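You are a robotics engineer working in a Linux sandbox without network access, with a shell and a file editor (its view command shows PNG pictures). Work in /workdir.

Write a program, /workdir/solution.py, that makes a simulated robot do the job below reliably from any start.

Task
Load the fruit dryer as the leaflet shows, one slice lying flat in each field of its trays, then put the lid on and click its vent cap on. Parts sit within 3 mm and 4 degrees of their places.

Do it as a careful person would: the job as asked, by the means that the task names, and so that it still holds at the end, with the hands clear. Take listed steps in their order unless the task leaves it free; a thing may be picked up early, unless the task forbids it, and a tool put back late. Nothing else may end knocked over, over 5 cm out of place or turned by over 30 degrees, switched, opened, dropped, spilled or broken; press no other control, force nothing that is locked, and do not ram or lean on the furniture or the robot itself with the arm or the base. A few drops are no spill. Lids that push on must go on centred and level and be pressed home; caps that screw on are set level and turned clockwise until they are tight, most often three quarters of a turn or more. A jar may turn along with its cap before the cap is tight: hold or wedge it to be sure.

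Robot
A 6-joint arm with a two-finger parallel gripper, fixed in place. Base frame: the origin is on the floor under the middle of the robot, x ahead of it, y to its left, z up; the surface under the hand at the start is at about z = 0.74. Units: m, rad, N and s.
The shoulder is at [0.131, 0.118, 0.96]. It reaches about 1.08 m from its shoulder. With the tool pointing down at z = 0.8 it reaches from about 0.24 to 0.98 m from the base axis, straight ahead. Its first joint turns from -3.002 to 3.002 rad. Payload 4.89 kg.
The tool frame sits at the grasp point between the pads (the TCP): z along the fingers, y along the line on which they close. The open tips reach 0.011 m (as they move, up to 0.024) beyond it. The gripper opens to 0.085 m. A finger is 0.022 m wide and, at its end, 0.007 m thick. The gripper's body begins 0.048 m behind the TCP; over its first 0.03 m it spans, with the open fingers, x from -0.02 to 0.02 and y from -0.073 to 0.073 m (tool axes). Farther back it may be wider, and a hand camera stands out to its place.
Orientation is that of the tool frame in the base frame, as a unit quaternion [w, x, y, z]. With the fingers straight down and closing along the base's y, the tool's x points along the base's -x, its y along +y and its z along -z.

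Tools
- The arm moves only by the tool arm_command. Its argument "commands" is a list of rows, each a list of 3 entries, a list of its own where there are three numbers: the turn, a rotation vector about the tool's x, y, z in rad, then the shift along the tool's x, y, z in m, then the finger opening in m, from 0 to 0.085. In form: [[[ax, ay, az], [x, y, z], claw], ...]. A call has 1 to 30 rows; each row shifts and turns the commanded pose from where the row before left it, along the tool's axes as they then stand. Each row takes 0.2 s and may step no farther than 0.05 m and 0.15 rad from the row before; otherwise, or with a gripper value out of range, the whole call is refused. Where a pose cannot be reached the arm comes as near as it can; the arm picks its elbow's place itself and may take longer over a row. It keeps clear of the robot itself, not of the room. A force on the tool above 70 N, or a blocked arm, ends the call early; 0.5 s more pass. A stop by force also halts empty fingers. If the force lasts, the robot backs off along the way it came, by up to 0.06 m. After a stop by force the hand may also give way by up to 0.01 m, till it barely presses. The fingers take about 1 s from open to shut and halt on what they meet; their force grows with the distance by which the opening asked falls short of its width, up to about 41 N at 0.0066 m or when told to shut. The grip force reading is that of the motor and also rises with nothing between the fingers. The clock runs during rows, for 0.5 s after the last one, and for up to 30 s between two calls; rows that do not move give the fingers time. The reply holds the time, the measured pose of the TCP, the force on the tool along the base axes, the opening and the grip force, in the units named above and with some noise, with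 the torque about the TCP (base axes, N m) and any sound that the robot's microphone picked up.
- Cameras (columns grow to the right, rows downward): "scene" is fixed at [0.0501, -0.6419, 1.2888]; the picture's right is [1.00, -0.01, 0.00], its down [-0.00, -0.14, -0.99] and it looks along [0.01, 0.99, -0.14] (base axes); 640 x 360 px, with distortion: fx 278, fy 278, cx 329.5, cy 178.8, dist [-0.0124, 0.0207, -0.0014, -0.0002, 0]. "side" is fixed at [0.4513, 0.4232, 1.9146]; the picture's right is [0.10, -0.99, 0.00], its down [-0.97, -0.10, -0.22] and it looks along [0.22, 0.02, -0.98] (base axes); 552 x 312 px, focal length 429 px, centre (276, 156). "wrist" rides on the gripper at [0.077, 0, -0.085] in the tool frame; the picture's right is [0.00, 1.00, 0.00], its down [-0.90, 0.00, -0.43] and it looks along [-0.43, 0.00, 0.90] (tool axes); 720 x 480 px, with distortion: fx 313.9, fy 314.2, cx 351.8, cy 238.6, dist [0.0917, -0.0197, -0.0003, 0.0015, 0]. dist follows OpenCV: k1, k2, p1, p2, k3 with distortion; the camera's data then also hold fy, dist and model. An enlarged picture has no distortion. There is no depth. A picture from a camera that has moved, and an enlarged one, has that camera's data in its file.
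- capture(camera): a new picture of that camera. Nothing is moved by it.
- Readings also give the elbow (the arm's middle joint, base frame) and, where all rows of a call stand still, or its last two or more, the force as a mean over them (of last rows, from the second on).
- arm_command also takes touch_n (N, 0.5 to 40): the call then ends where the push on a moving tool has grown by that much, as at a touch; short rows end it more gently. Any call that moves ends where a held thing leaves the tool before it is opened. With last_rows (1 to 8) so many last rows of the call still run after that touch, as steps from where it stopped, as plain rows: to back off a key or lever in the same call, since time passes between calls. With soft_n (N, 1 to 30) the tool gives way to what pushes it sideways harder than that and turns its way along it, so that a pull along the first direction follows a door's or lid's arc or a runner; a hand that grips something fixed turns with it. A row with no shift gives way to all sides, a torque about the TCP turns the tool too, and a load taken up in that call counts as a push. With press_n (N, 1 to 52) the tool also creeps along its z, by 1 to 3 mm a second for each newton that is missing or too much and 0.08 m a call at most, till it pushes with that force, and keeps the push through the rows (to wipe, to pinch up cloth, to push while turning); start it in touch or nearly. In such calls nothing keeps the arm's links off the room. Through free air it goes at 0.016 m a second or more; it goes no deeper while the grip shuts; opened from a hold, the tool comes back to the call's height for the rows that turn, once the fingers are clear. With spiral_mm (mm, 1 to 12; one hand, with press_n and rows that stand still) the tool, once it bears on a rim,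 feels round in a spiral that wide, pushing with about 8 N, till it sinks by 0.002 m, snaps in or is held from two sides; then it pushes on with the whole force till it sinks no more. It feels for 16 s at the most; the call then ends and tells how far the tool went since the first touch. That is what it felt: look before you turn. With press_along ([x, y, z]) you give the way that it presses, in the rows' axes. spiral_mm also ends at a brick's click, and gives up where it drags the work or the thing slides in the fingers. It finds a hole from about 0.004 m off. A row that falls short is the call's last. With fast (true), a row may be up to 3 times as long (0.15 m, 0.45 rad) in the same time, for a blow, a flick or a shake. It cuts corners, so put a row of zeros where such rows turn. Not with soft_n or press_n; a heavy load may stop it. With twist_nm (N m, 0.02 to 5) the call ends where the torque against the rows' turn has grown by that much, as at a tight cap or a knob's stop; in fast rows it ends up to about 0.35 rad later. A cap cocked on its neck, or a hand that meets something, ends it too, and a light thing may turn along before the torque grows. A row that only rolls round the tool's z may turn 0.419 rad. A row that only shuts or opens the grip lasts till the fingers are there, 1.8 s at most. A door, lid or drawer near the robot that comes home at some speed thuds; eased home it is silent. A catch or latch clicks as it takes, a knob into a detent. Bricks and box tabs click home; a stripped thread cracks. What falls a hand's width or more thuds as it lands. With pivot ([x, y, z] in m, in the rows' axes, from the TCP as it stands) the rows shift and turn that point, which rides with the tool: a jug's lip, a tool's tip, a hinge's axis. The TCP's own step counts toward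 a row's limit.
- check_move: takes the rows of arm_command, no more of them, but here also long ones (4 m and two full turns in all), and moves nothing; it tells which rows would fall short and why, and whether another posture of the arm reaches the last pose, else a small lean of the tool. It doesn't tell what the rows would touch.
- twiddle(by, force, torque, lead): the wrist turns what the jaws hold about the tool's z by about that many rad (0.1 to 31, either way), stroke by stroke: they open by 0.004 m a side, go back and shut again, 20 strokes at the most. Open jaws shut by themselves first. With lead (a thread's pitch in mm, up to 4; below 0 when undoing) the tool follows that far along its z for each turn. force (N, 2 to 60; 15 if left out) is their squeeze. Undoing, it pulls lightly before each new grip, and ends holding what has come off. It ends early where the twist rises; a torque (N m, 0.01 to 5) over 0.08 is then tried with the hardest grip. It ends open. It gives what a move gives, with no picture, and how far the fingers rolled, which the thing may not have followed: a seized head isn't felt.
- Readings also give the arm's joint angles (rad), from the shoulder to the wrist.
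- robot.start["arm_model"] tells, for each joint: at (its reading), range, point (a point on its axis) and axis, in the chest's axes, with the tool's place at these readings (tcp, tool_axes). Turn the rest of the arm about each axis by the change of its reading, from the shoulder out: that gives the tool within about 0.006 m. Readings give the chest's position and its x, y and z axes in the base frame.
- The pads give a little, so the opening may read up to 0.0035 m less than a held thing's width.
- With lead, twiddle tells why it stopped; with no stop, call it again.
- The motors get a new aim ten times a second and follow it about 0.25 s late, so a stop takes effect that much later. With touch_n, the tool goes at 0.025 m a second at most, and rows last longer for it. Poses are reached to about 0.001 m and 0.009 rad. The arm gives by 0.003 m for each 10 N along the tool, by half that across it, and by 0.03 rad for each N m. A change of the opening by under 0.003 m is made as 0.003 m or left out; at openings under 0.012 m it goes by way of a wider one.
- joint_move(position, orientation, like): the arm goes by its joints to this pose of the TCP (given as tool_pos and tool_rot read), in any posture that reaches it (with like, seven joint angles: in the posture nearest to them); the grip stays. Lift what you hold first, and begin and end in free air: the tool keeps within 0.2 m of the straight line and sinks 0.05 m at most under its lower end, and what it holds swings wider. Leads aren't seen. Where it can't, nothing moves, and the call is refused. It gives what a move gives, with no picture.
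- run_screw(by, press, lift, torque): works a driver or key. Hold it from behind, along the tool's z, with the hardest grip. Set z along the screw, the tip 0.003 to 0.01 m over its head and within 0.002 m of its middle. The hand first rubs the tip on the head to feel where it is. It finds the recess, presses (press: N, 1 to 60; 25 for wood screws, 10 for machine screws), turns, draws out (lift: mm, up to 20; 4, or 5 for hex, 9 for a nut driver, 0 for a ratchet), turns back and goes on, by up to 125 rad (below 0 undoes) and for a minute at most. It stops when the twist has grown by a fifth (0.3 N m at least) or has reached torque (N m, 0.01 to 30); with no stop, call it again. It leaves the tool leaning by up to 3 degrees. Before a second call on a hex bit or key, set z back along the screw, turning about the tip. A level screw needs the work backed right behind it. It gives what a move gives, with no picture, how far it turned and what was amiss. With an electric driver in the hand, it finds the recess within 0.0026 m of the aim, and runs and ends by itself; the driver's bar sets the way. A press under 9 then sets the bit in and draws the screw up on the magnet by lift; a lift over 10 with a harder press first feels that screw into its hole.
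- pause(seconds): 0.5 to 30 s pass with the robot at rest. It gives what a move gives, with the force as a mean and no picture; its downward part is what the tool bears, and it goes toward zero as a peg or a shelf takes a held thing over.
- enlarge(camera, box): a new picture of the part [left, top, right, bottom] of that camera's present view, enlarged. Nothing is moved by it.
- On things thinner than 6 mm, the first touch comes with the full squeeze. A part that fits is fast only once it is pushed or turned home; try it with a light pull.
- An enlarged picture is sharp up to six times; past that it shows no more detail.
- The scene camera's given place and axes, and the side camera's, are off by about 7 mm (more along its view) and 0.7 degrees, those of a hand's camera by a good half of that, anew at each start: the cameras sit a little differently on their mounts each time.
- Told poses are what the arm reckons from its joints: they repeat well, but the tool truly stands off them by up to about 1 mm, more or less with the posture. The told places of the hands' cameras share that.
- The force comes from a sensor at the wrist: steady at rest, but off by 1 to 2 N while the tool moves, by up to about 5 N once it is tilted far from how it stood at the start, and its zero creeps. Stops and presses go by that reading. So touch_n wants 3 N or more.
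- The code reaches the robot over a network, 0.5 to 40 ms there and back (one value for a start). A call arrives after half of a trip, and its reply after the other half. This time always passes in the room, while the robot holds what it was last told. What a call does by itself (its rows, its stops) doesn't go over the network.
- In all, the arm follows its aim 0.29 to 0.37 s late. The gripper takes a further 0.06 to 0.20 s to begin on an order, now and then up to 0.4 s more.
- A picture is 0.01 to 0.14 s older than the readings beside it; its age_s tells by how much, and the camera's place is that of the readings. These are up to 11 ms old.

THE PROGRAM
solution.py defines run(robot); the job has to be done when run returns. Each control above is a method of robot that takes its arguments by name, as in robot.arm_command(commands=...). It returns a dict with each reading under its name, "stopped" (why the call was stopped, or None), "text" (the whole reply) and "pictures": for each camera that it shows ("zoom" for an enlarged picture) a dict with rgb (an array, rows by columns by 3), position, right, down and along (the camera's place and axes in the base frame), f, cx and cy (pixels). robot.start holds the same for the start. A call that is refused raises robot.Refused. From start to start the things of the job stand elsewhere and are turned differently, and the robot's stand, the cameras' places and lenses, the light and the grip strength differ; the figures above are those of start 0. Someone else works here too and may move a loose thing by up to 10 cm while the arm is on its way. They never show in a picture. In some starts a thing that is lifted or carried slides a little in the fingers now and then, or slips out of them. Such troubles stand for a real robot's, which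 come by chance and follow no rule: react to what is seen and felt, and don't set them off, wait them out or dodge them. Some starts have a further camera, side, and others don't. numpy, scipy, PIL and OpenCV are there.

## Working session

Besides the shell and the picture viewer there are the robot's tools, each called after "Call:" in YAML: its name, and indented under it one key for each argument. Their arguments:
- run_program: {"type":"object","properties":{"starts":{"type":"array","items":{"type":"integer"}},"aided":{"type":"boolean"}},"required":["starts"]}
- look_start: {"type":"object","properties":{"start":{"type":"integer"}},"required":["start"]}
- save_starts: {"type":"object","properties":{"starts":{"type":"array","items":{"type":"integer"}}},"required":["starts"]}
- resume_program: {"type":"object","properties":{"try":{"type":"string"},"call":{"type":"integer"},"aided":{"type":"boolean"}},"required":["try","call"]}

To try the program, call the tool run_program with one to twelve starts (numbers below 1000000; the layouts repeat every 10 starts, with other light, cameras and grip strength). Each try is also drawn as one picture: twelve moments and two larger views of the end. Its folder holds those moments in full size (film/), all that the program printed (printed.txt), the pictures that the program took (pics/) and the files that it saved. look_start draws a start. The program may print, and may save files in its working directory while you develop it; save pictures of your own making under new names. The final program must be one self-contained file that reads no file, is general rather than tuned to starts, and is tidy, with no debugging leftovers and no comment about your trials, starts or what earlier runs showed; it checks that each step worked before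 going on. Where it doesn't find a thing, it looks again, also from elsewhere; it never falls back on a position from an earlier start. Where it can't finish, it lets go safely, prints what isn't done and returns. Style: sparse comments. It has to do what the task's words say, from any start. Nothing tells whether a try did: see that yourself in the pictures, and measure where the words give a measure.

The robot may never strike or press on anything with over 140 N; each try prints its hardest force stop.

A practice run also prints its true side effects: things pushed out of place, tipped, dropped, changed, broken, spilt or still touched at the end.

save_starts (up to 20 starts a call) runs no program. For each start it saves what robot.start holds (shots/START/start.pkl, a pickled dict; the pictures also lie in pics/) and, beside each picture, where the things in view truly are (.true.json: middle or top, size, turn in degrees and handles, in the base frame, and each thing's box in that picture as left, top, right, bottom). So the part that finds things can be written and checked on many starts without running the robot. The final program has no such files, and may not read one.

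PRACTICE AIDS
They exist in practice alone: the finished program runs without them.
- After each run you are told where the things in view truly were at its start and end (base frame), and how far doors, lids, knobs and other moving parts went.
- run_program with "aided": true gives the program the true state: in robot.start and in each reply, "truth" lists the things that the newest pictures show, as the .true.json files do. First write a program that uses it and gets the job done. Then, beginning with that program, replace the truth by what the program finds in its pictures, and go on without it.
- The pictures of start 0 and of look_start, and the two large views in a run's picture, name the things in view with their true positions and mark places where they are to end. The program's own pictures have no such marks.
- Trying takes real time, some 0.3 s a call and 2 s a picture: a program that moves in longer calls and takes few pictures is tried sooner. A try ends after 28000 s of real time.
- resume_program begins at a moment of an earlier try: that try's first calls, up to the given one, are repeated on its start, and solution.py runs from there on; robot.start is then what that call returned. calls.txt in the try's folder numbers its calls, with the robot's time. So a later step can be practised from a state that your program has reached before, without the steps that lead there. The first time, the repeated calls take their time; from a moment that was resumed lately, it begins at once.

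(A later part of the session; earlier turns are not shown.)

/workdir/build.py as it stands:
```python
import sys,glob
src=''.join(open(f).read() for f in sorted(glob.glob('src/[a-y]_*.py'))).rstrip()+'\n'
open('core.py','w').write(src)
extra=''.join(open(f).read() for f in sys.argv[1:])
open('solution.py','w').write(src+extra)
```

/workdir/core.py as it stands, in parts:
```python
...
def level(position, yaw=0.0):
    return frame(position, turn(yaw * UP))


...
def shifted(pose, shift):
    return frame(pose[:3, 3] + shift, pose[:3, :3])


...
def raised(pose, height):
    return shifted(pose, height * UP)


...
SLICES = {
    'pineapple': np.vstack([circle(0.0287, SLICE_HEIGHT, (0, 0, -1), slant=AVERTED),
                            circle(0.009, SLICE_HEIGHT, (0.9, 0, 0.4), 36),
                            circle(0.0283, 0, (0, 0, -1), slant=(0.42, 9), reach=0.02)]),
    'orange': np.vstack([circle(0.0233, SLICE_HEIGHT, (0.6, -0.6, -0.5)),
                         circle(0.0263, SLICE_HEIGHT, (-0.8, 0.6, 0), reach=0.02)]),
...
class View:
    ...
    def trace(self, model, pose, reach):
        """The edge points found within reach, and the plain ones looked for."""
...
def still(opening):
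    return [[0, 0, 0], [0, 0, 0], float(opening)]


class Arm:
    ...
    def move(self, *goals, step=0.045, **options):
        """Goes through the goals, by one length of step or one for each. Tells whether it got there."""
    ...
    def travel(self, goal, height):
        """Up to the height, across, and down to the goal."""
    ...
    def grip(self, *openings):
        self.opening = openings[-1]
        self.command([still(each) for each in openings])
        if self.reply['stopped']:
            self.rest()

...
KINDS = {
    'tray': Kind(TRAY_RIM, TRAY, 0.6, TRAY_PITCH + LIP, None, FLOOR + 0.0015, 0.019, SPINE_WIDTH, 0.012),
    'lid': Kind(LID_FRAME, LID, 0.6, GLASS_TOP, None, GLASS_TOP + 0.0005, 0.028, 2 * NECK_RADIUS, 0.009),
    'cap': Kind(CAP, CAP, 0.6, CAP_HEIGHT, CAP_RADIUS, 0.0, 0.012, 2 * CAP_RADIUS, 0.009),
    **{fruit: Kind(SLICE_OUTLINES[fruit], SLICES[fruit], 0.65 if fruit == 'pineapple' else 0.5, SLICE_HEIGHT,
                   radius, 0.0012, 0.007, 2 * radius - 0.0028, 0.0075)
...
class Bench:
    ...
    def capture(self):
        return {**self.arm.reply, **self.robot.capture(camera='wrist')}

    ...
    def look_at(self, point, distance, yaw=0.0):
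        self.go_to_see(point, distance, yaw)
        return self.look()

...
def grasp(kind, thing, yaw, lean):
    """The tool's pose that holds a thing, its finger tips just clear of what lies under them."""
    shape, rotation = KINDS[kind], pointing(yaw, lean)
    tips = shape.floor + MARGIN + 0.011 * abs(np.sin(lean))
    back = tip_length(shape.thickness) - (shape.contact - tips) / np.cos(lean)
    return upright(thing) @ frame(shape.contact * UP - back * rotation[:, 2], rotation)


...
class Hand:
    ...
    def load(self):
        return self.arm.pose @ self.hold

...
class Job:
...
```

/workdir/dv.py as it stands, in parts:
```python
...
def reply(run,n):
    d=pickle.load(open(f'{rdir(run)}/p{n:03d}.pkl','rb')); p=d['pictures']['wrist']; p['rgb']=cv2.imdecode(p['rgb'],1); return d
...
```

```bash
cd /workdir && python - <<'E'
import pickle,numpy as np,glob
out=pickle.load(open(glob.glob('runs/036*/trace.pkl')[0],'rb'))
print([ (a,b) for a,b,_ in out[0][2]][:4], out[0][1])
for info,t,rows in out:
    w=[]
    for _,_,im in rows:
        g=im.astype(float).mean(2); dark=g<0.42*np.percentile(g,90)
        w.append(np.median([np.flatnonzero(d)[-1]-np.flatnonzero(d)[0] for d in dark[2:8]]))
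    print(info,(np.array(w)-w[-1]).astype(int).tolist(),w[-1])
E
```

```text
[('', 0.038), ('', 0.037), ('', 0.027), ('', 0.037)] 12.1
(1, 2.2, 0.4, 0.1, True) [1, 1, 1, 1, 0, 0, 0, 0, 0, 0, 0, 0, 0, 0, 0, 0] 427.0
(1, 1.6, 0.4, 1.1, True) [0, 0, 0, 0, 0, 0, 0, 0, 0, 0, 0, 0, 0, 0, 0, 0] 428.0
(0, 1.8, 0.8, 0.9, True) [0, 0, 0, 0, 0, 0, 0, 0, 0, 0, 0, 0, 0, 0, 0, 0] 430.0
(1, 1.8, -0.1, 0.7, True) [0, 0, 0, 0, 0, 0, 0, 0, 0, 0, 0, 0, 0, 0, 0, 0] 429.5
(1, 1.5, 0.4, 0.9, True) [0, 0, 0, 0, 0, 0, 0, 0, 0, 0, 0, 0, 0, 0, 0, 0] 423.5
(0, 2.0, 0.4, 0.8, True) [0, 0, 0, 0, 0, 0, 0, -1, 0, -1, -1, -1, -1, -1, -1, 0] 430.0
(1, 1.6, 0.4, 0.3, False) [0, 0, 0, 0, 0, 0, 0, 0, 0, 0, 0, 0, 0, 0, 0, 0] 426.5
(0, 1.9, 0.8, 0.6, True) [0, 0, 0, 0, 0, 0, 0, 0, 0, 0, 0, 0, 0, 0, 0, 0] 428.5
(1, 1.6, -0.1, 0.8, False) [0, 0, 0, 0, 0, 0, 0, 0, 0, 0, 0, 0, 0, 0, 0, 0] 428.0
(1, 1.3, 0.4, 1.2, True) [0, 0, 0, 0, 0, 0, 0, 0, 0, 0, 0, 0, 0, 0, 0, 0] 425.0
(0, 2.0, 0.4, 0.4, True) [0, 0, 0, 0, 0, 0, 0, 0, 0, 0, 0, 0, 0, 0, 0, 0] 430.0
(1, 1.6, -1.2, 1.5, False) [0, 0, 0, 0, 0, 0, 0, 0, 0, 0, 0, 0, 0, 0, 0, 0] 425.0
(0, 1.7, 0.4, 0.0, True) [0, -1, 0, 0, 0, 0, 0, 0, 0, 0, 0, 0, 0, 1, 0, 0] 428.0
(1, 1.6, -0.1, 0.5, False) [0, 0, 0, 0, 0, 0, 0, 0, 0, 0, 0, 0, 0, 0, 0, 0] 427.0
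(1, 1.6, 0.8, 0.9, False) [0, 0, 0, 0, 0, 0, 0, 0, 0, 0, 0, 0, 0, 0, 0, 0] 428.0
(0, 1.6, 3.7, 0.0, True) [38, 44, 2, -9, -10, 0, -9, 0, 0, -8, -7, 28, -4, -10, -10, 0] 485.0
(1, 1.2, 0.4, 1.5, True) [4, -99, 2, 3, 4, 4, 2, 2, 3, 4, 4, 3, 3, 2, 1, 0] 507.0
(1, 1.7, -6.5, 13.6, False) [11, 28, 3, 10, 10, 3, 41, 41, 35, 0, 35, 35, 6, 45, 0, 0] 476.0
(1, 1.6, -0.1, 0.5, False) [0, 37, 0, 36, 36, 37, 36, 36, 36, 37, 36, 36, 0, 37, 0, 0] 474.0
(1, 1.6, 0.4, 0.8, False) [1, 0, 0, -100, 0, 0, -37, -34, 0, 0, 0, -100, 0, 0, 0, 0] 509.0
(1, 1.6, -0.1, 1.0, False) [-39, -2, -39, -38, -39, -39, -2, -37, -38, -1, -39, 0, -37, -2, -38, 0] 510.0
(1, 1.6, 0.4, 0.8, False) [0, 0, 0, 0, 0, 33, 0, 0, 0, 0, 0, 0, 33, 0, 0, 0] 373.5
(1, 1.6, 0.8, 0.6, False) [0, 0, 1, 2, 1, 2, 0, 0, 0, 0, 0, 2, -100, 2, 0, 0] 566.0
(1, 1.6, -0.1, 0.5, False) [35, 42, 42, 0, 42, 35, 44, 42, 0, 41, 41, 44, 42, 35, 35, 0] 475.0
(1, 1.7, 0.8, 1.3, False) [0, 0, 0, -1, 7, 0, 5, 0, 0, -1, 6, 0, 0, 0, -1, 0] 510.5
(1, 1.7, -0.1, 1.4, False) [-1, 0, -1, -1, -1, -1, 0, -1, -1, -1, -1, -1, -1, 0, -1, 0] 508.5
```

```bash
cd /workdir && python - <<'E'
import pickle,numpy as np,glob,cv2
out=pickle.load(open(glob.glob('runs/036*/trace.pkl')[0],'rb'))
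ims=[]
for k in (15,16,17,18):
    ims.append(np.repeat(np.array([im[1] for _,_,im in out[k][2]]),5,0)[:,180:540]); ims.append(np.full((4,360,3),(255,0,0),np.uint8))
cv2.imwrite('v/a.png',cv2.resize(np.vstack(ims)[...,::-1],None,fx=2.5,fy=1.5,interpolation=cv2.INTER_NEAREST))
E
```

```text
(no output)
```

View /workdir/v/a.png

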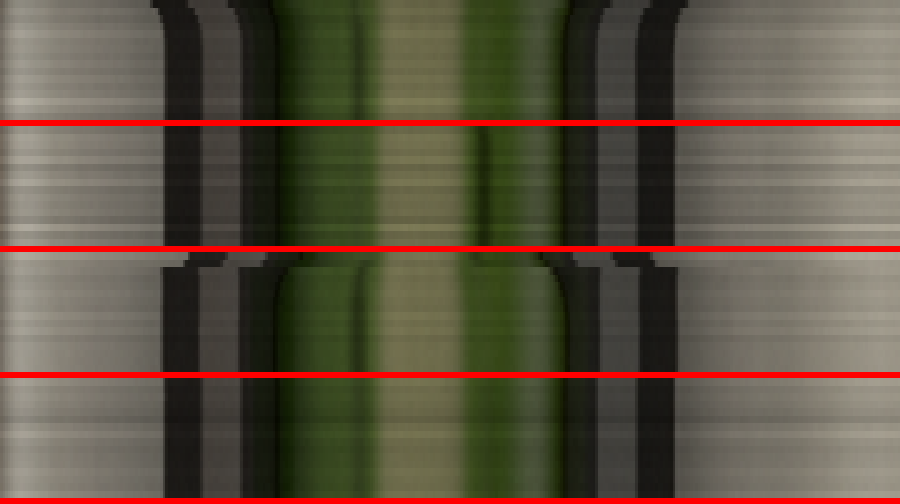

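```bash
cd /workdir && cat > x_haz.py <<'E'

def run(robot):
    import pickle
    job = Job(robot); arm, bench = job.arm, job.bench
    bench.look_at(np.array([0.68, 0.17, 0.75]), 0.42, 0.2)
    truth = robot.capture(camera='wrist')['truth']
    things = [(f, np.array(t['centre'])) for t in truth for f in SLICES if f in t['name']]
    seed = int(things[0][1][0] * 1e3 + things[0][1][1] * 1e6); rnd = np.random.default_rng(seed)
    OFF = dict(orange=(2.1, 1.4, 0.7, 0, -0.7), kiwi=(2, 1, 0, -1, -2), pineapple=(1.4, 0.7, 0, -0.7, -1.4))
    out = []
    for fruit in ('orange', 'kiwi', 'pineapple'):
        conds = [(o, p) for o in OFF[fruit] for p in 'AB']; conds = [conds[i] for i in rnd.permutation(10)]
        for c in [t[1] for t in things if t[0] == fruit][:3]:
            T = KINDS[fruit].thickness
            for yaw in (0.8, -0.8, 0.0)[:3 if fruit == 'orange' else 2]:
                off, pat = conds.pop(); ask = T + off / 1e3
                pose = grasp(fruit, level((c[0], c[1], 0.752)), yaw, 0.0)
                arm.opening = T + 0.015
                arm.travel(raised(pose, 0.03), 0.8)
                for k in range(24 if fruit == 'orange' else 14):
                    arm.opening = T + 0.015
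                    arm.move(shifted(pose, rnd.normal(size=3) * 0.0004), step=0.015)
                    t0 = arm.reply['time_s']
                    up = [[0, 0, 0], [0, 0, -0.001 * (pat == 'B')], ask]
                    r = robot.arm_command(commands=[still(ask + 0.0062), still(ask + 0.0031), up, up, still(ask)])
                    q = arm.reply = robot.pause(seconds=0.5)
                    out.append((fruit, off, pat, k, round(r['time_s'] - t0, 1), (r['width'] - ask) * 1e3, r['gripper_force'], bool(r['stopped']), (q['width'] - ask) * 1e3, q['gripper_force']))
                    arm.aim = arm.pose
                    arm.grip(T + 0.015)
                    if r['stopped'] and fruit == 'orange': break
                arm.move(raised(pose, 0.03), step=0.015)
                pickle.dump(out, open('haz.pkl', 'wb'))
E
python build.py x_haz.py; cat > haz.py <<'E'
import pickle,glob,sys,numpy as np
from collections import defaultdict
A=defaultdict(list)
for r in sys.argv[1:]:
  for f in glob.glob(f'runs/{r}*/haz.pkl'):
    for x in pickle.load(open(f,'rb')): A[x[:3]].append(x[3:])
for k in sorted(A):
    a=np.array(A[k],float); ev=(a[:,4]>0)|(np.abs(a[:,2]-a[:,5])>1.1)|(a[:,3]>a[:,6]+4); ok=~ev
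    print(k,'n',len(a),'events',ev.sum(),'%.0f%%'%(100*ev.mean()),'err %.1f'%a[ok,5].mean(),'F',np.percentile(a[ok,6],[5,50,95]).round(1),'t',np.percentile(a[ok,1],[50,95]))
E
```

```text
(no output)
```

Call:
run_program:
  starts: [961776,1,13,18,5,2562,7,4]
  aided: true

```text
start 961776: the program ran to its end; ended at 1907 s after 1413 calls; force stops 0; side effects: dryer orange1 broken; dryer orange2 broken; picture: runs/037_start961776/film.png
truly, at the start (base frame, m): fruit dryer base middle [0.775, 0.456, 0.771], turned -89.0 degrees; drying tray middle [0.566, 0.722, 0.756], turned -89.0 degrees; pineapple ring middle [0.815, 0.261, 0.757], turned -90.0 degrees; pineapple ring middle [0.73, 0.178, 0.757], turned -23.0 degrees; pineapple ring middle [0.562, 0.096, 0.757], turned 44.0 degrees; pineapple ring middle [0.814, 0.093, 0.757], turned 111.0 degrees; pineapple ring middle [0.647, 0.263, 0.757], turned 178.0 degrees; pineapple ring middle [0.562, 0.18, 0.757], turned -115.0 degrees; drying tray middle [0.774, 0.714, 0.756], turned -89.0 degrees; orange slice middle [0.73, 0.094, 0.757], turned -90.0 degrees; orange slice middle [0.563, 0.264, 0.757], turned -23.0 degrees; orange slice middle [0.814, 0.177, 0.757], turned 44.0 degrees; kiwi slice middle [0.731, 0.262, 0.757], turned 111.0 degrees; kiwi slice middle [0.646, 0.095, 0.757], turned 178.0 degrees; kiwi slice middle [0.646, 0.179, 0.757], turned -115.0 degrees; dryer lid middle [0.579, 0.448, 0.758], turned -93.0 degrees
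truly, at the end (base frame, m): fruit dryer base middle [0.775, 0.456, 0.771], turned -89.0 degrees; drying tray middle [0.566, 0.722, 0.756], turned -89.0 degrees; pineapple ring middle [0.815, 0.262, 0.757], turned -90.0 degrees; pineapple ring middle [0.73, 0.178, 0.757], turned -30.0 degrees; pineapple ring middle [0.563, 0.096, 0.757], turned 38.0 degrees; pineapple ring middle [0.814, 0.093, 0.757], turned 111.0 degrees; pineapple ring middle [0.647, 0.263, 0.757], turned 178.0 degrees; pineapple ring middle [0.563, 0.18, 0.757], turned -115.0 degrees; drying tray middle [0.774, 0.714, 0.756], turned -89.0 degrees; orange slice middle [0.729, 0.094, 0.757], turned -101.0 degrees; orange slice middle [0.563, 0.264, 0.757], turned -31.0 degrees; orange slice middle [0.814, 0.178, 0.757], turned 40.0 degrees; kiwi slice middle [0.731, 0.262, 0.757], turned 106.0 degrees; kiwi slice middle [0.645, 0.097, 0.757], turned 168.0 degrees; kiwi slice middle [0.646, 0.179, 0.757], turned -124.0 degrees; dryer lid middle [0.579, 0.448, 0.758], turned -93.0 degrees

start 1: the program ran to its end; ended at 1746 s after 1321 calls; force stops 0; side effects: dryer orange2 broken; picture: runs/037_start1/film.png
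truly, at the start (base frame, m): fruit dryer base middle [0.768, 0.44, 0.771], turned -89.0 degrees; drying tray middle [0.554, 0.72, 0.756], turned -89.0 degrees; pineapple ring middle [0.762, 0.258, 0.757], turned -89.0 degrees; pineapple ring middle [0.68, 0.172, 0.757], turned -22.0 degrees; pineapple ring middle [0.515, 0.083, 0.757], turned 45.0 degrees; pineapple ring middle [0.766, 0.09, 0.757], turned 112.0 degrees; pineapple ring middle [0.594, 0.254, 0.757], turned 179.0 degrees; pineapple ring middle [0.512, 0.167, 0.757], turned -114.0 degrees; drying tray middle [0.775, 0.705, 0.756], turned -99.0 degrees; orange slice middle [0.683, 0.088, 0.757], turned -89.0 degrees; orange slice middle [0.51, 0.251, 0.757], turned -22.0 degrees; orange slice middle [0.764, 0.174, 0.757], turned 45.0 degrees; kiwi slice middle [0.678, 0.256, 0.757], turned 112.0 degrees; kiwi slice middle [0.599, 0.086, 0.757], turned 179.0 degrees; kiwi slice middle [0.596, 0.17, 0.757], turned -114.0 degrees; dryer lid middle [0.568, 0.44, 0.758], turned -90.0 degrees
truly, at the end (base frame, m): fruit dryer base middle [0.768, 0.44, 0.771], turned -89.0 degrees; drying tray middle [0.554, 0.72, 0.756], turned -89.0 degrees; pineapple ring middle [0.762, 0.259, 0.757], turned -91.0 degrees; pineapple ring middle [0.679, 0.172, 0.757], turned -31.0 degrees; pineapple ring middle [0.515, 0.084, 0.757], turned 46.0 degrees; pineapple ring middle [0.767, 0.09, 0.757], turned 112.0 degrees; pineapple ring middle [0.594, 0.254, 0.757], turned 179.0 degrees; pineapple ring middle [0.512, 0.167, 0.757], turned -114.0 degrees; drying tray middle [0.775, 0.705, 0.756], turned -99.0 degrees; orange slice middle [0.684, 0.088, 0.757], turned -86.0 degrees; orange slice middle [0.51, 0.25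, 0.757], turned -16.0 degrees; orange slice middle [0.762, 0.174, 0.757], turned 50.0 degrees; kiwi slice middle [0.678, 0.256, 0.757], turned 112.0 degrees; kiwi slice middle [0.599, 0.086, 0.757], turned 170.0 degrees; kiwi slice middle [0.595, 0.171, 0.757], turned -124.0 degrees; dryer lid middle [0.568, 0.44, 0.758], turned -90.0 degrees

start 13: the program ran to its end; ended at 1651 s after 1265 calls; force stops 0; side effects: none; picture: runs/037_start13/film.png
truly, at the start (base frame, m): fruit dryer base middle [0.76, 0.44, 0.771], turned -90.0 degrees; drying tray middle [0.584, 0.721, 0.756], turned -91.0 degrees; pineapple ring middle [0.76, 0.258, 0.757], turned -90.0 degrees; pineapple ring middle [0.676, 0.174, 0.757], turned -23.0 degrees; pineapple ring middle [0.508, 0.091, 0.757], turned 44.0 degrees; pineapple ring middle [0.76, 0.09, 0.757], turned 111.0 degrees; pineapple ring middle [0.592, 0.258, 0.757], turned 178.0 degrees; pineapple ring middle [0.508, 0.175, 0.757], turned -115.0 degrees; drying tray middle [0.778, 0.713, 0.756], turned -84.0 degrees; orange slice middle [0.676, 0.09, 0.757], turned -90.0 degrees; orange slice middle [0.508, 0.259, 0.757], turned -23.0 degrees; orange slice middle [0.76, 0.174, 0.757], turned 44.0 degrees; kiwi slice middle [0.676, 0.258, 0.757], turned 111.0 degrees; kiwi slice middle [0.592, 0.09, 0.757], turned 178.0 degrees; kiwi slice middle [0.592, 0.174, 0.757], turned -115.0 degrees; dryer lid middle [0.57, 0.441, 0.758], turned -89.0 degrees
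truly, at the end (base frame, m): fruit dryer base middle [0.76, 0.44, 0.771], turned -90.0 degrees; drying tray middle [0.584, 0.721, 0.756], turned -91.0 degrees; pineapple ring middle [0.761, 0.257, 0.757], turned -91.0 degrees; pineapple ring middle [0.676, 0.175, 0.757], turned -31.0 degrees; pineapple ring middle [0.508, 0.091, 0.757], turned 42.0 degrees; pineapple ring middle [0.76, 0.09, 0.757], turned 111.0 degrees; pineapple ring middle [0.593, 0.258, 0.757], turned 178.0 degrees; pineapple ring middle [0.508, 0.175, 0.757], turned -115.0 degrees; drying tray middle [0.778, 0.713, 0.756], turned -84.0 degrees; orange slice middle [0.677, 0.09, 0.757], turned -90.0 degrees; orange slice middle [0.508, 0.259, 0.757], turned -26.0 degrees; orange slice middle [0.76, 0.173, 0.757], turned 40.0 degrees; kiwi slice middle [0.676, 0.258, 0.757], turned 100.0 degrees; kiwi slice middle [0.591, 0.09, 0.757], turned 174.0 degrees; kiwi slice middle [0.592, 0.173, 0.757], turned -125.0 degrees; dryer lid middle [0.57, 0.441, 0.758], turned -89.0 degrees

start 18: the program ran to its end; ended at 1640 s after 1245 calls; force stops 0; side effects: dryer kiwi3 broken; picture: runs/037_start18/film.png
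truly, at the start (base frame, m): fruit dryer base middle [0.761, 0.43, 0.771], turned -89.0 degrees; drying tray middle [0.576, 0.713, 0.756], turned -89.0 degrees; pineapple ring middle [0.761, 0.25, 0.757], turned -87.0 degrees; pineapple ring middle [0.681, 0.162, 0.757], turned -20.0 degrees; pineapple ring middle [0.517, 0.071, 0.757], turned 47.0 degrees; pineapple ring middle [0.769, 0.082, 0.757], turned 114.0 degrees; pineapple ring middle [0.593, 0.242, 0.757], turned -179.0 degrees; pineapple ring middle [0.513, 0.155, 0.757], turned -112.0 degrees; drying tray middle [0.777, 0.7, 0.756], turned -83.0 degrees; orange slice middle [0.685, 0.078, 0.757], turned -87.0 degrees; orange slice middle [0.509, 0.239, 0.757], turned -20.0 degrees; orange slice middle [0.765, 0.166, 0.757], turned 47.0 degrees; kiwi slice middle [0.677, 0.246, 0.757], turned 114.0 degrees; kiwi slice middle [0.601, 0.075, 0.757], turned -179.0 degrees; kiwi slice middle [0.597, 0.159, 0.757], turned -112.0 degrees; dryer lid middle [0.56, 0.45, 0.758], turned -89.0 degrees
truly, at the end (base frame, m): fruit dryer base middle [0.761, 0.43, 0.771], turned -89.0 degrees; drying tray middle [0.576, 0.713, 0.756], turned -89.0 degrees; pineapple ring middle [0.762, 0.249, 0.757], turned -91.0 degrees; pineapple ring middle [0.682, 0.161, 0.757], turned -31.0 degrees; pineapple ring middle [0.518, 0.071, 0.757], turned 53.0 degrees; pineapple ring middle [0.769, 0.082, 0.757], turned 114.0 degrees; pineapple ring middle [0.593, 0.242, 0.757], turned -179.0 degrees; pineapple ring middle [0.513, 0.155, 0.757], turned -112.0 degrees; drying tray middle [0.777, 0.7, 0.756], turned -83.0 degrees; orange slice middle [0.685, 0.078, 0.757], turned -79.0 degrees; orange slice middle [0.509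, 0.238, 0.757], turned -13.0 degrees; orange slice middle [0.765, 0.166, 0.757], turned 52.0 degrees; kiwi slice middle [0.679, 0.245, 0.757], turned 114.0 degrees; kiwi slice middle [0.601, 0.075, 0.757], turned -179.0 degrees; kiwi slice middle [0.597, 0.159, 0.757], turned -125.0 degrees; dryer lid middle [0.56, 0.45, 0.758], turned -89.0 degrees

start 5: the program ran to its end; ended at 1648 s after 1277 calls; force stops 0; side effects: none; picture: runs/037_start5/film.png
truly, at the start (base frame, m): fruit dryer base middle [0.769, 0.424, 0.771], turned -89.0 degrees; drying tray middle [0.571, 0.698, 0.756], turned -91.0 degrees; pineapple ring middle [0.791, 0.241, 0.757], turned -90.0 degrees; pineapple ring middle [0.707, 0.157, 0.757], turned -23.0 degrees; pineapple ring middle [0.539, 0.073, 0.757], turned 44.0 degrees; pineapple ring middle [0.791, 0.073, 0.757], turned 111.0 degrees; pineapple ring middle [0.623, 0.241, 0.757], turned 178.0 degrees; pineapple ring middle [0.539, 0.157, 0.757], turned -115.0 degrees; drying tray middle [0.77, 0.707, 0.756], turned -92.0 degrees; orange slice middle [0.707, 0.073, 0.757], turned -90.0 degrees; orange slice middle [0.539, 0.241, 0.757], turned -23.0 degrees; orange slice middle [0.791, 0.157, 0.757], turned 44.0 degrees; kiwi slice middle [0.707, 0.241, 0.757], turned 111.0 degrees; kiwi slice middle [0.623, 0.073, 0.757], turned 178.0 degrees; kiwi slice middle [0.623, 0.157, 0.757], turned -115.0 degrees; dryer lid middle [0.575, 0.436, 0.758], turned -86.0 degrees
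truly, at the end (base frame, m): fruit dryer base middle [0.769, 0.424, 0.771], turned -89.0 degrees; drying tray middle [0.571, 0.698, 0.756], turned -91.0 degrees; pineapple ring middle [0.79, 0.242, 0.757], turned -91.0 degrees; pineapple ring middle [0.707, 0.157, 0.757], turned -31.0 degrees; pineapple ring middle [0.539, 0.073, 0.757], turned 41.0 degrees; pineapple ring middle [0.791, 0.073, 0.757], turned 111.0 degrees; pineapple ring middle [0.623, 0.241, 0.757], turned 178.0 degrees; pineapple ring middle [0.539, 0.157, 0.757], turned -115.0 degrees; drying tray middle [0.77, 0.707, 0.756], turned -92.0 degrees; orange slice middle [0.707, 0.073, 0.757], turned -90.0 degrees; orange slice middle [0.539, 0.242, 0.757], turned -22.0 degrees; orange slice middle [0.793, 0.157, 0.757], turned 43.0 degrees; kiwi slice middle [0.707, 0.24, 0.757], turned 100.0 degrees; kiwi slice middle [0.624, 0.073, 0.757], turned 176.0 degrees; kiwi slice middle [0.623, 0.157, 0.757], turned -125.0 degrees; dryer lid middle [0.575, 0.436, 0.758], turned -86.0 degrees

start 2562: the program ran to its end; ended at 1505 s after 1169 calls; force stops 0; side effects: dryer kiwi3 broken; picture: runs/037_start2562/film.png
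truly, at the start (base frame, m): fruit dryer base middle [0.765, 0.456, 0.771], turned -89.0 degrees; drying tray middle [0.565, 0.708, 0.756], turned -95.0 degrees; pineapple ring middle [0.797, 0.253, 0.757], turned -87.0 degrees; pineapple ring middle [0.718, 0.164, 0.757], turned -20.0 degrees; pineapple ring middle [0.556, 0.071, 0.757], turned 47.0 degrees; pineapple ring middle [0.807, 0.086, 0.757], turned 114.0 degrees; pineapple ring middle [0.629, 0.243, 0.757], turned -179.0 degrees; pineapple ring middle [0.55, 0.154, 0.757], turned -112.0 degrees; drying tray middle [0.782, 0.719, 0.756], turned -87.0 degrees; orange slice middle [0.723, 0.081, 0.757], turned -87.0 degrees; orange slice middle [0.545, 0.238, 0.757], turned -20.0 degrees; orange slice middle [0.802, 0.169, 0.757], turned 47.0 degrees; kiwi slice middle [0.713, 0.248, 0.757], turned 114.0 degrees; kiwi slice middle [0.639, 0.076, 0.757], turned -179.0 degrees; kiwi slice middle [0.634, 0.159, 0.757], turned -112.0 degrees; dryer lid middle [0.568, 0.44, 0.758], turned -90.0 degrees
truly, at the end (base frame, m): fruit dryer base middle [0.765, 0.456, 0.771], turned -89.0 degrees; drying tray middle [0.565, 0.708, 0.756], turned -95.0 degrees; pineapple ring middle [0.796, 0.254, 0.757], turned -91.0 degrees; pineapple ring middle [0.718, 0.164, 0.757], turned -25.0 degrees; pineapple ring middle [0.555, 0.073, 0.757], turned 51.0 degrees; pineapple ring middle [0.807, 0.086, 0.757], turned 114.0 degrees; pineapple ring middle [0.629, 0.243, 0.757], turned -179.0 degrees; pineapple ring middle [0.551, 0.154, 0.757], turned -112.0 degrees; drying tray middle [0.782, 0.719, 0.756], turned -87.0 degrees; orange slice middle [0.723, 0.082, 0.757], turned -79.0 degrees; orange slice middle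 [0.546, 0.238, 0.757], turned -19.0 degrees; orange slice middle [0.802, 0.17, 0.757], turned 50.0 degrees; kiwi slice middle [0.711, 0.249, 0.757], turned 118.0 degrees; kiwi slice middle [0.638, 0.077, 0.757], turned -169.0 degrees; kiwi slice middle [0.633, 0.16, 0.757], turned -110.0 degrees; dryer lid middle [0.568, 0.44, 0.758], turned -90.0 degrees

start 7: the program ran to its end; ended at 1654 s after 1233 calls; force stops 0; side effects: none; picture: runs/037_start7/film.png
truly, at the start (base frame, m): fruit dryer base middle [0.763, 0.455, 0.771], turned -92.0 degrees; drying tray middle [0.558, 0.717, 0.756], turned -93.0 degrees; pineapple ring middle [0.762, 0.255, 0.757], turned -87.0 degrees; pineapple ring middle [0.683, 0.167, 0.757], turned -20.0 degrees; pineapple ring middle [0.52, 0.073, 0.757], turned 47.0 degrees; pineapple ring middle [0.772, 0.088, 0.757], turned 114.0 degrees; pineapple ring middle [0.594, 0.246, 0.757], turned -179.0 degrees; pineapple ring middle [0.515, 0.157, 0.757], turned -112.0 degrees; drying tray middle [0.775, 0.72, 0.756], turned -89.0 degrees; orange slice middle [0.688, 0.083, 0.757], turned -87.0 degrees; orange slice middle [0.511, 0.241, 0.757], turned -20.0 degrees; orange slice middle [0.767, 0.172, 0.757], turned 47.0 degrees; kiwi slice middle [0.678, 0.251, 0.757], turned 114.0 degrees; kiwi slice middle [0.604, 0.078, 0.757], turned -179.0 degrees; kiwi slice middle [0.599, 0.162, 0.757], turned -112.0 degrees; dryer lid middle [0.566, 0.454, 0.758], turned -91.0 degrees
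truly, at the end (base frame, m): fruit dryer base middle [0.763, 0.455, 0.771], turned -92.0 degrees; drying tray middle [0.558, 0.717, 0.756], turned -93.0 degrees; pineapple ring middle [0.763, 0.255, 0.757], turned -91.0 degrees; pineapple ring middle [0.683, 0.167, 0.757], turned -30.0 degrees; pineapple ring middle [0.521, 0.072, 0.757], turned 55.0 degrees; pineapple ring middle [0.772, 0.088, 0.757], turned 114.0 degrees; pineapple ring middle [0.594, 0.246, 0.757], turned -179.0 degrees; pineapple ring middle [0.515, 0.157, 0.757], turned -112.0 degrees; drying tray middle [0.775, 0.72, 0.756], turned -89.0 degrees; orange slice middle [0.688, 0.082, 0.757], turned -79.0 degrees; orange slice middle [0.51, 0.241, 0.757], turned -11.0 degrees; orange slice middle [0.768, 0.172, 0.757], turned 56.0 degrees; kiwi slice middle [0.678, 0.251, 0.757], turned 117.0 degrees; kiwi slice middle [0.604, 0.077, 0.757], turned -173.0 degrees; kiwi slice middle [0.598, 0.162, 0.757], turned -111.0 degrees; dryer lid middle [0.566, 0.454, 0.758], turned -91.0 degrees

start 4: the program ran to its end; ended at 1526 s after 1169 calls; force stops 0; side effects: none; picture: runs/037_start4/film.png
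truly, at the start (base frame, m): fruit dryer base middle [0.767, 0.432, 0.771], turned -86.0 degrees; drying tray middle [0.565, 0.716, 0.756], turned -90.0 degrees; pineapple ring middle [0.798, 0.245, 0.757], turned -90.0 degrees; pineapple ring middle [0.714, 0.161, 0.757], turned -23.0 degrees; pineapple ring middle [0.545, 0.079, 0.757], turned 44.0 degrees; pineapple ring middle [0.797, 0.077, 0.757], turned 111.0 degrees; pineapple ring middle [0.63, 0.246, 0.757], turned 178.0 degrees; pineapple ring middle [0.546, 0.163, 0.757], turned -115.0 degrees; drying tray middle [0.768, 0.692, 0.756], turned -92.0 degrees; orange slice middle [0.713, 0.077, 0.757], turned -90.0 degrees; orange slice middle [0.546, 0.247, 0.757], turned -23.0 degrees; orange slice middle [0.798, 0.161, 0.757], turned 44.0 degrees; kiwi slice middle [0.714, 0.245, 0.757], turned 111.0 degrees; kiwi slice middle [0.629, 0.078, 0.757], turned 178.0 degrees; kiwi slice middle [0.63, 0.162, 0.757], turned -115.0 degrees; dryer lid middle [0.568, 0.445, 0.758], turned -91.0 degrees
truly, at the end (base frame, m): fruit dryer base middle [0.767, 0.432, 0.771], turned -86.0 degrees; drying tray middle [0.565, 0.716, 0.756], turned -90.0 degrees; pineapple ring middle [0.797, 0.244, 0.757], turned -90.0 degrees; pineapple ring middle [0.714, 0.161, 0.757], turned -31.0 degrees; pineapple ring middle [0.544, 0.079, 0.757], turned 31.0 degrees; pineapple ring middle [0.798, 0.077, 0.757], turned 111.0 degrees; pineapple ring middle [0.631, 0.246, 0.757], turned 178.0 degrees; pineapple ring middle [0.546, 0.162, 0.757], turned -115.0 degrees; drying tray middle [0.768, 0.692, 0.756], turned -92.0 degrees; orange slice middle [0.712, 0.077, 0.757], turned -87.0 degrees; orange slice middle [0.545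, 0.247, 0.757], turned -24.0 degrees; orange slice middle [0.798, 0.16, 0.757], turned 38.0 degrees; kiwi slice middle [0.714, 0.245, 0.757], turned 100.0 degrees; kiwi slice middle [0.629, 0.078, 0.757], turned 172.0 degrees; kiwi slice middle [0.63, 0.161, 0.757], turned -125.0 degrees; dryer lid middle [0.568, 0.445, 0.758], turned -91.0 degrees
```

```bash
cd /workdir && python haz.py 037
```

```text
('kiwi', -2, 'A') n 112 events 23 21% err 0.5 F [0.4 1.7 2.5] t [2.1 2.4]
('kiwi', -2, 'B') n 98 events 16 16% err 0.1 F [0.9 1.7 2.4] t [2.    2.195]
('kiwi', -1, 'A') n 84 events 19 23% err 0.2 F [0.6 1.4 2.2] t [2.1  2.56]
('kiwi', -1, 'B') n 56 events 20 36% err -0.1 F [0.4 1.4 2.3] t [2.   2.15]
('kiwi', 0, 'A') n 84 events 16 19% err 0.3 F [0.4 1.  1.4] t [1.9 2.2]
('kiwi', 0, 'B') n 42 events 9 21% err 0.1 F [0.3 0.9 1.6] t [2.   2.18]
('kiwi', 1, 'A') n 70 events 6 9% err 0.3 F [0.2 0.7 1.1] t [1.9 2.1]
('kiwi', 1, 'B') n 84 events 7 8% err 0.3 F [0.2 0.6 1.2] t [1.9 2.1]
('kiwi', 2, 'A') n 28 events 0 0% err 0.2 F [0.  0.3 0.9] t [1.9 2.1]
('kiwi', 2, 'B') n 14 events 0 0% err 0.1 F [0.1 0.7 1.1] t [1.9 2.1]
('orange', -0.7, 'A') n 106 events 3 3% err 1.3 F [2.1 3.8 5.5] t [2.1 2.3]
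('orange', -0.7, 'B') n 78 events 6 8% err 1.4 F [2.2 3.4 4.6] t [1.95 2.2 ]
('orange', 0, 'A') n 98 events 6 6% err 1.0 F [0.7 2.8 3.7] t [1.95 2.6 ]
('orange', 0, 'B') n 34 events 4 12% err 1.1 F [2.2 2.9 3.5] t [1.9 2.1]
('orange', 0.7, 'A') n 72 events 6 8% err 0.6 F [0.  0.7 5.2] t [1.9   5.675]
('orange', 0.7, 'B') n 114 events 4 4% err 0.3 F [0.  0.5 2.9] t [1.9 2.2]
('orange', 1.4, 'A') n 102 events 3 3% err 0.4 F [0.  0.8 1.5] t [1.9 2.1]
('orange', 1.4, 'B') n 149 events 2 1% err 0.4 F [0.  0.6 1.4] t [1.9 2.1]
('orange', 2.1, 'A') n 168 events 0 0% err 0.3 F [0.  0.4 1.1] t [1.9   2.165]
('orange', 2.1, 'B') n 168 events 0 0% err 0.3 F [0.  0.2 0.9] t [1.9 2.1]
('pineapple', -1.4, 'A') n 84 events 0 0% err 2.3 F [ 4.8  7.  11.4] t [2.1  2.47]
('pineapple', -1.4, 'B') n 98 events 1 1% err 2.0 F [4.3 5.7 8.5] t [1.9  2.12]
('pineapple', -0.7, 'A') n 42 events 3 7% err 1.9 F [ 3.1  7.9 10.1] t [2.  2.3]
('pineapple', -0.7, 'B') n 70 events 19 27% err 1.4 F [2.4 3.5 7. ] t [2.  2.3]
('pineapple', 0, 'A') n 56 events 0 0% err 1.3 F [1.1 4.6 6.1] t [1.95  2.525]
('pineapple', 0, 'B') n 70 events 0 0% err 1.3 F [0.6 2.8 5.8] t [1.9   2.155]
('pineapple', 0.7, 'A') n 28 events 0 0% err 0.4 F [0.  0.1 0.7] t [1.9 2.1]
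('pineapple', 0.7, 'B') n 42 events 7 17% err 0.8 F [0.2 1.2 3.7] t [1.8 2.8]
('pineapple', 1.4, 'A') n 98 events 0 0% err 0.5 F [0.  0.5 3.1] t [1.9 2.1]
('pineapple', 1.4, 'B') n 84 events 0 0% err 0.3 F [0.  0.1 2.2] t [1.9 2.1]
```

```bash
cd /workdir && ls && wc -l src/*.py && cat src/c_arm.py
```

```text
bt.py
build.py
c0.npy
chk.py
core.py
dbg.py
dbg_survey.py
dev.py
dv.py
e1.py
ed.py
endm.py
haz.py
hh.py
hh2.py
hl.py
keep_clean.py
keep_solution.py
lg.py
lib0.py
mont.py
o0.txt
o1.txt
pics
pics.py
pm.py
res.py
runs
sg.py
shots
solution.py
src
src_v1
start0
t1.py
t10.py
t11.py
t12.py
t13.py
t14.py
t15.py
t16.py
t17.py
t18.py
t19.py
t2.py
t20.py
t21.py
t22.py
t23.py
t24.py
t25.py
t26.py
t27.py
t28.py
t29.py
t3.py
t30.py
t31.py
t32.py
t33.py
t34.py
t35.py
t36.py
t37.py
t38.py
t39.py
t4.py
t40.py
t41.py
t42.py
t43.py
t44.py
t45.py
t46.py
t47.py
t48.py
t49.py
t5.py
t50.py
t51.py
t52.py
t53.py
t54.py
t55.py
t56.py
t57.py
t58.py
t6.py
t7.py
t8.py
t9.py
tr.py
v
x_cap.py
x_drop.py
x_end.py
x_far.py
x_grip.py
x_grip2.py
x_haz.py
x_skip.py
x_trace.py
  226 src/a_geo.py
  352 src/b_vis.py
  142 src/c_arm.py
   66 src/d_things.py
  179 src/e_hunt.py
  245 src/f_bench.py
  598 src/g_job.py
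 1808 total
# ---------------------------------------------------------------- the arm

FIRST_JOINT = np.array([0.06, 0.0, 0.0])
SIDE_STEP, ARM_LENGTH, WRIST_LINK, HAND_LENGTH = 0.1333, 0.805, 0.0997, 0.2422
ROLL_LIMIT = 2.98
TOUCH = 4.0


def still(opening):
    return [[0, 0, 0], [0, 0, 0], float(opening)]


class Arm:
    """Straight moves of the tool, with the latest readings."""

    def __init__(self, robot):
        self.robot, self.reply = robot, robot.start
        self.aim, self.opening = self.pose, min(self.width, OPEN)
        self.shoulder = robot.start['chest position'] + FIRST_JOINT
        self.heard_snap = False

    @property
    def pose(self):
        return tool_pose(self.reply)

    @property
    def width(self):
        return self.reply['width']

    @property
    def force(self):
        return np.array(self.reply['ft_force'])

    @property
    def felt_slip(self):
        return 'left the tool' in (self.reply['stopped'] or '')

    def posture(self, pose):
        """How far the arm has to stretch for a pose, and how far its last joint rolls."""
        wrist = pose[:3, 3] - HAND_LENGTH * pose[:3, 2] - self.shoulder
        swing = np.arctan2(wrist[1], wrist[0]) - np.arcsin(SIDE_STEP / max(np.hypot(*wrist[:2]), SIDE_STEP))
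        side = heading(swing + np.pi / 2)
        link = np.cross(pose[:3, 2], side)
        link /= np.linalg.norm(link)
        stretch = np.linalg.norm(wrist - SIDE_STEP * side - WRIST_LINK * link)
        return stretch, np.arctan2(link @ pose[:3, 1], -link @ pose[:3, 0])

    def reaches(self, *poses):
        return all(0.25 < stretch < ARM_LENGTH and abs(roll) < ROLL_LIMIT
                   for stretch, roll in map(self.posture, poses))

    def drawn_in(self, pose):
        for _ in range(30):
            if self.posture(pose)[0] > ARM_LENGTH:
                pose = shifted(pose, -0.005 * heading(bearing_of(pose)))
        return pose

    def line(self, start, goal, step):
        """The poses after the start up to the goal, rolling the way that the last joint can go."""
        roll = self.posture(goal)[1] - self.posture(start)[1]
        roll = UP * roll * (abs(roll) > 2)
        change = change_to(goal @ frame((0, 0, 0), turn(-roll)), start)
        angle = np.linalg.norm(change[3:]) + np.linalg.norm(roll)
        count = int(max(np.linalg.norm(change[:3]) / step, angle / 0.14)) + 1
        return [altered(start, change * share) @ frame((0, 0, 0), turn(roll * share))
                for share in np.arange(1, count + 1) / count]

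    def command(self, rows, **options):
        try:
            self.reply = self.robot.arm_command(commands=rows, **options)
        except self.robot.Refused as refusal:
            self.reply = {**self.reply, 'stopped': f'refused, {refusal}', 'text': ''}
        self.heard_snap |= 'heard: snap' in self.reply['text']

    def move(self, *goals, step=0.045, **options):
        """Goes through the goals, by one length of step or one for each. Tells whether it got there."""
        poses = [self.aim]
        for goal, length in zip(goals, np.broadcast_to(step, len(goals))):
            poses += self.line(poses[-1], goal, length) + [goal] * int(length > 0.02)
        steps = [np.linalg.inv(before) @ after for before, after in zip(poses, poses[1:])]
        rows = [[turn_vector(s[:3, :3]).tolist(), s[:3, 3].tolist(), float(self.opening)] for s in steps]
        for first in range(0, len(rows), 30):
            self.command(rows[first:first + 30], **options)
            if self.reply['stopped']:
                self.aim = self.pose
                return False
        error = change_to(self.pose, goals[-1])
        if np.linalg.norm(error * (1, 1, 1, 0.15, 0.15, 0.15)) > 0.01:
            self.aim = self.pose
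            return False
        self.aim = altered(goals[-1], 0.3 * error)
        return True

    def travel(self, goal, height):
        """Up to the height, across, and down to the goal."""
        start, end = (self.drawn_in(raised(pose, max(height - 0.024 - lowest_of(pose), height - pose[2, 3], 0)))
                      for pose in (self.aim, goal))
        detour = [self.drawn_in(pose) for pose in self.line(start, end, 0.06) if self.posture(pose)[0] > ARM_LENGTH]
        path = [start, *detour, end, goal]
        path = [pose for before, pose in zip([self.aim] + path, path)
                if np.abs(change_to(pose, before)).max() > 1e-4]
        if path and not self.move(*path):
            raise Mishap(f'a move was cut short: {self.reply["stopped"] or "out of reach"}')

    def lower(self, goal, beyond=0.0):
        """Down to the goal, or that far beyond it, until a touch. Tells the height left over."""
        height = self.aim[2, 3] - goal[2, 3]
        stages = [(raised(goal, rise), 0.005) for rise in (height - 0.01, 0.007) if 0.007 <= rise < height]
        goals, steps = zip(*stages, (raised(goal, -beyond), 0.0012 if beyond else 0.002))
        self.move(*goals, step=steps, touch_n=TOUCH)
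        return self.pose[2, 3] - goal[2, 3]

    def lift(self, height):
        self.move(self.drawn_in(raised(self.aim, height)), step=0.01 if height < 0.05 else 0.02)

    def feel_in(self, force):
        """Presses down, circling, until what the hand holds sinks onto its seat."""
        self.command([still(self.opening)] * 3, press_n=force, press_along=(-self.pose[2, :3]).tolist(), spiral_mm=4)
        self.aim = self.pose

    def grip(self, *openings):
        self.opening = openings[-1]
        self.command([still(each) for each in openings])
        if self.reply['stopped']:
            self.rest()

    def grip_softly(self, openings, enough):
        """Closes to one opening after the other until the jaws, at rest, press with enough force."""
        for opening in openings:
            self.grip(opening + 0.0062, opening + 0.0031, opening, opening, opening)
            for _ in range(3):
                force = self.reply['gripper_force']
                if force > 9 or force < enough and self.width > opening + 0.001:
                    self.rest()
            if self.reply['gripper_force'] >= enough:
                return

    def rest(self):
        self.reply = self.robot.pause(seconds=1.0)
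        self.aim = self.pose
```

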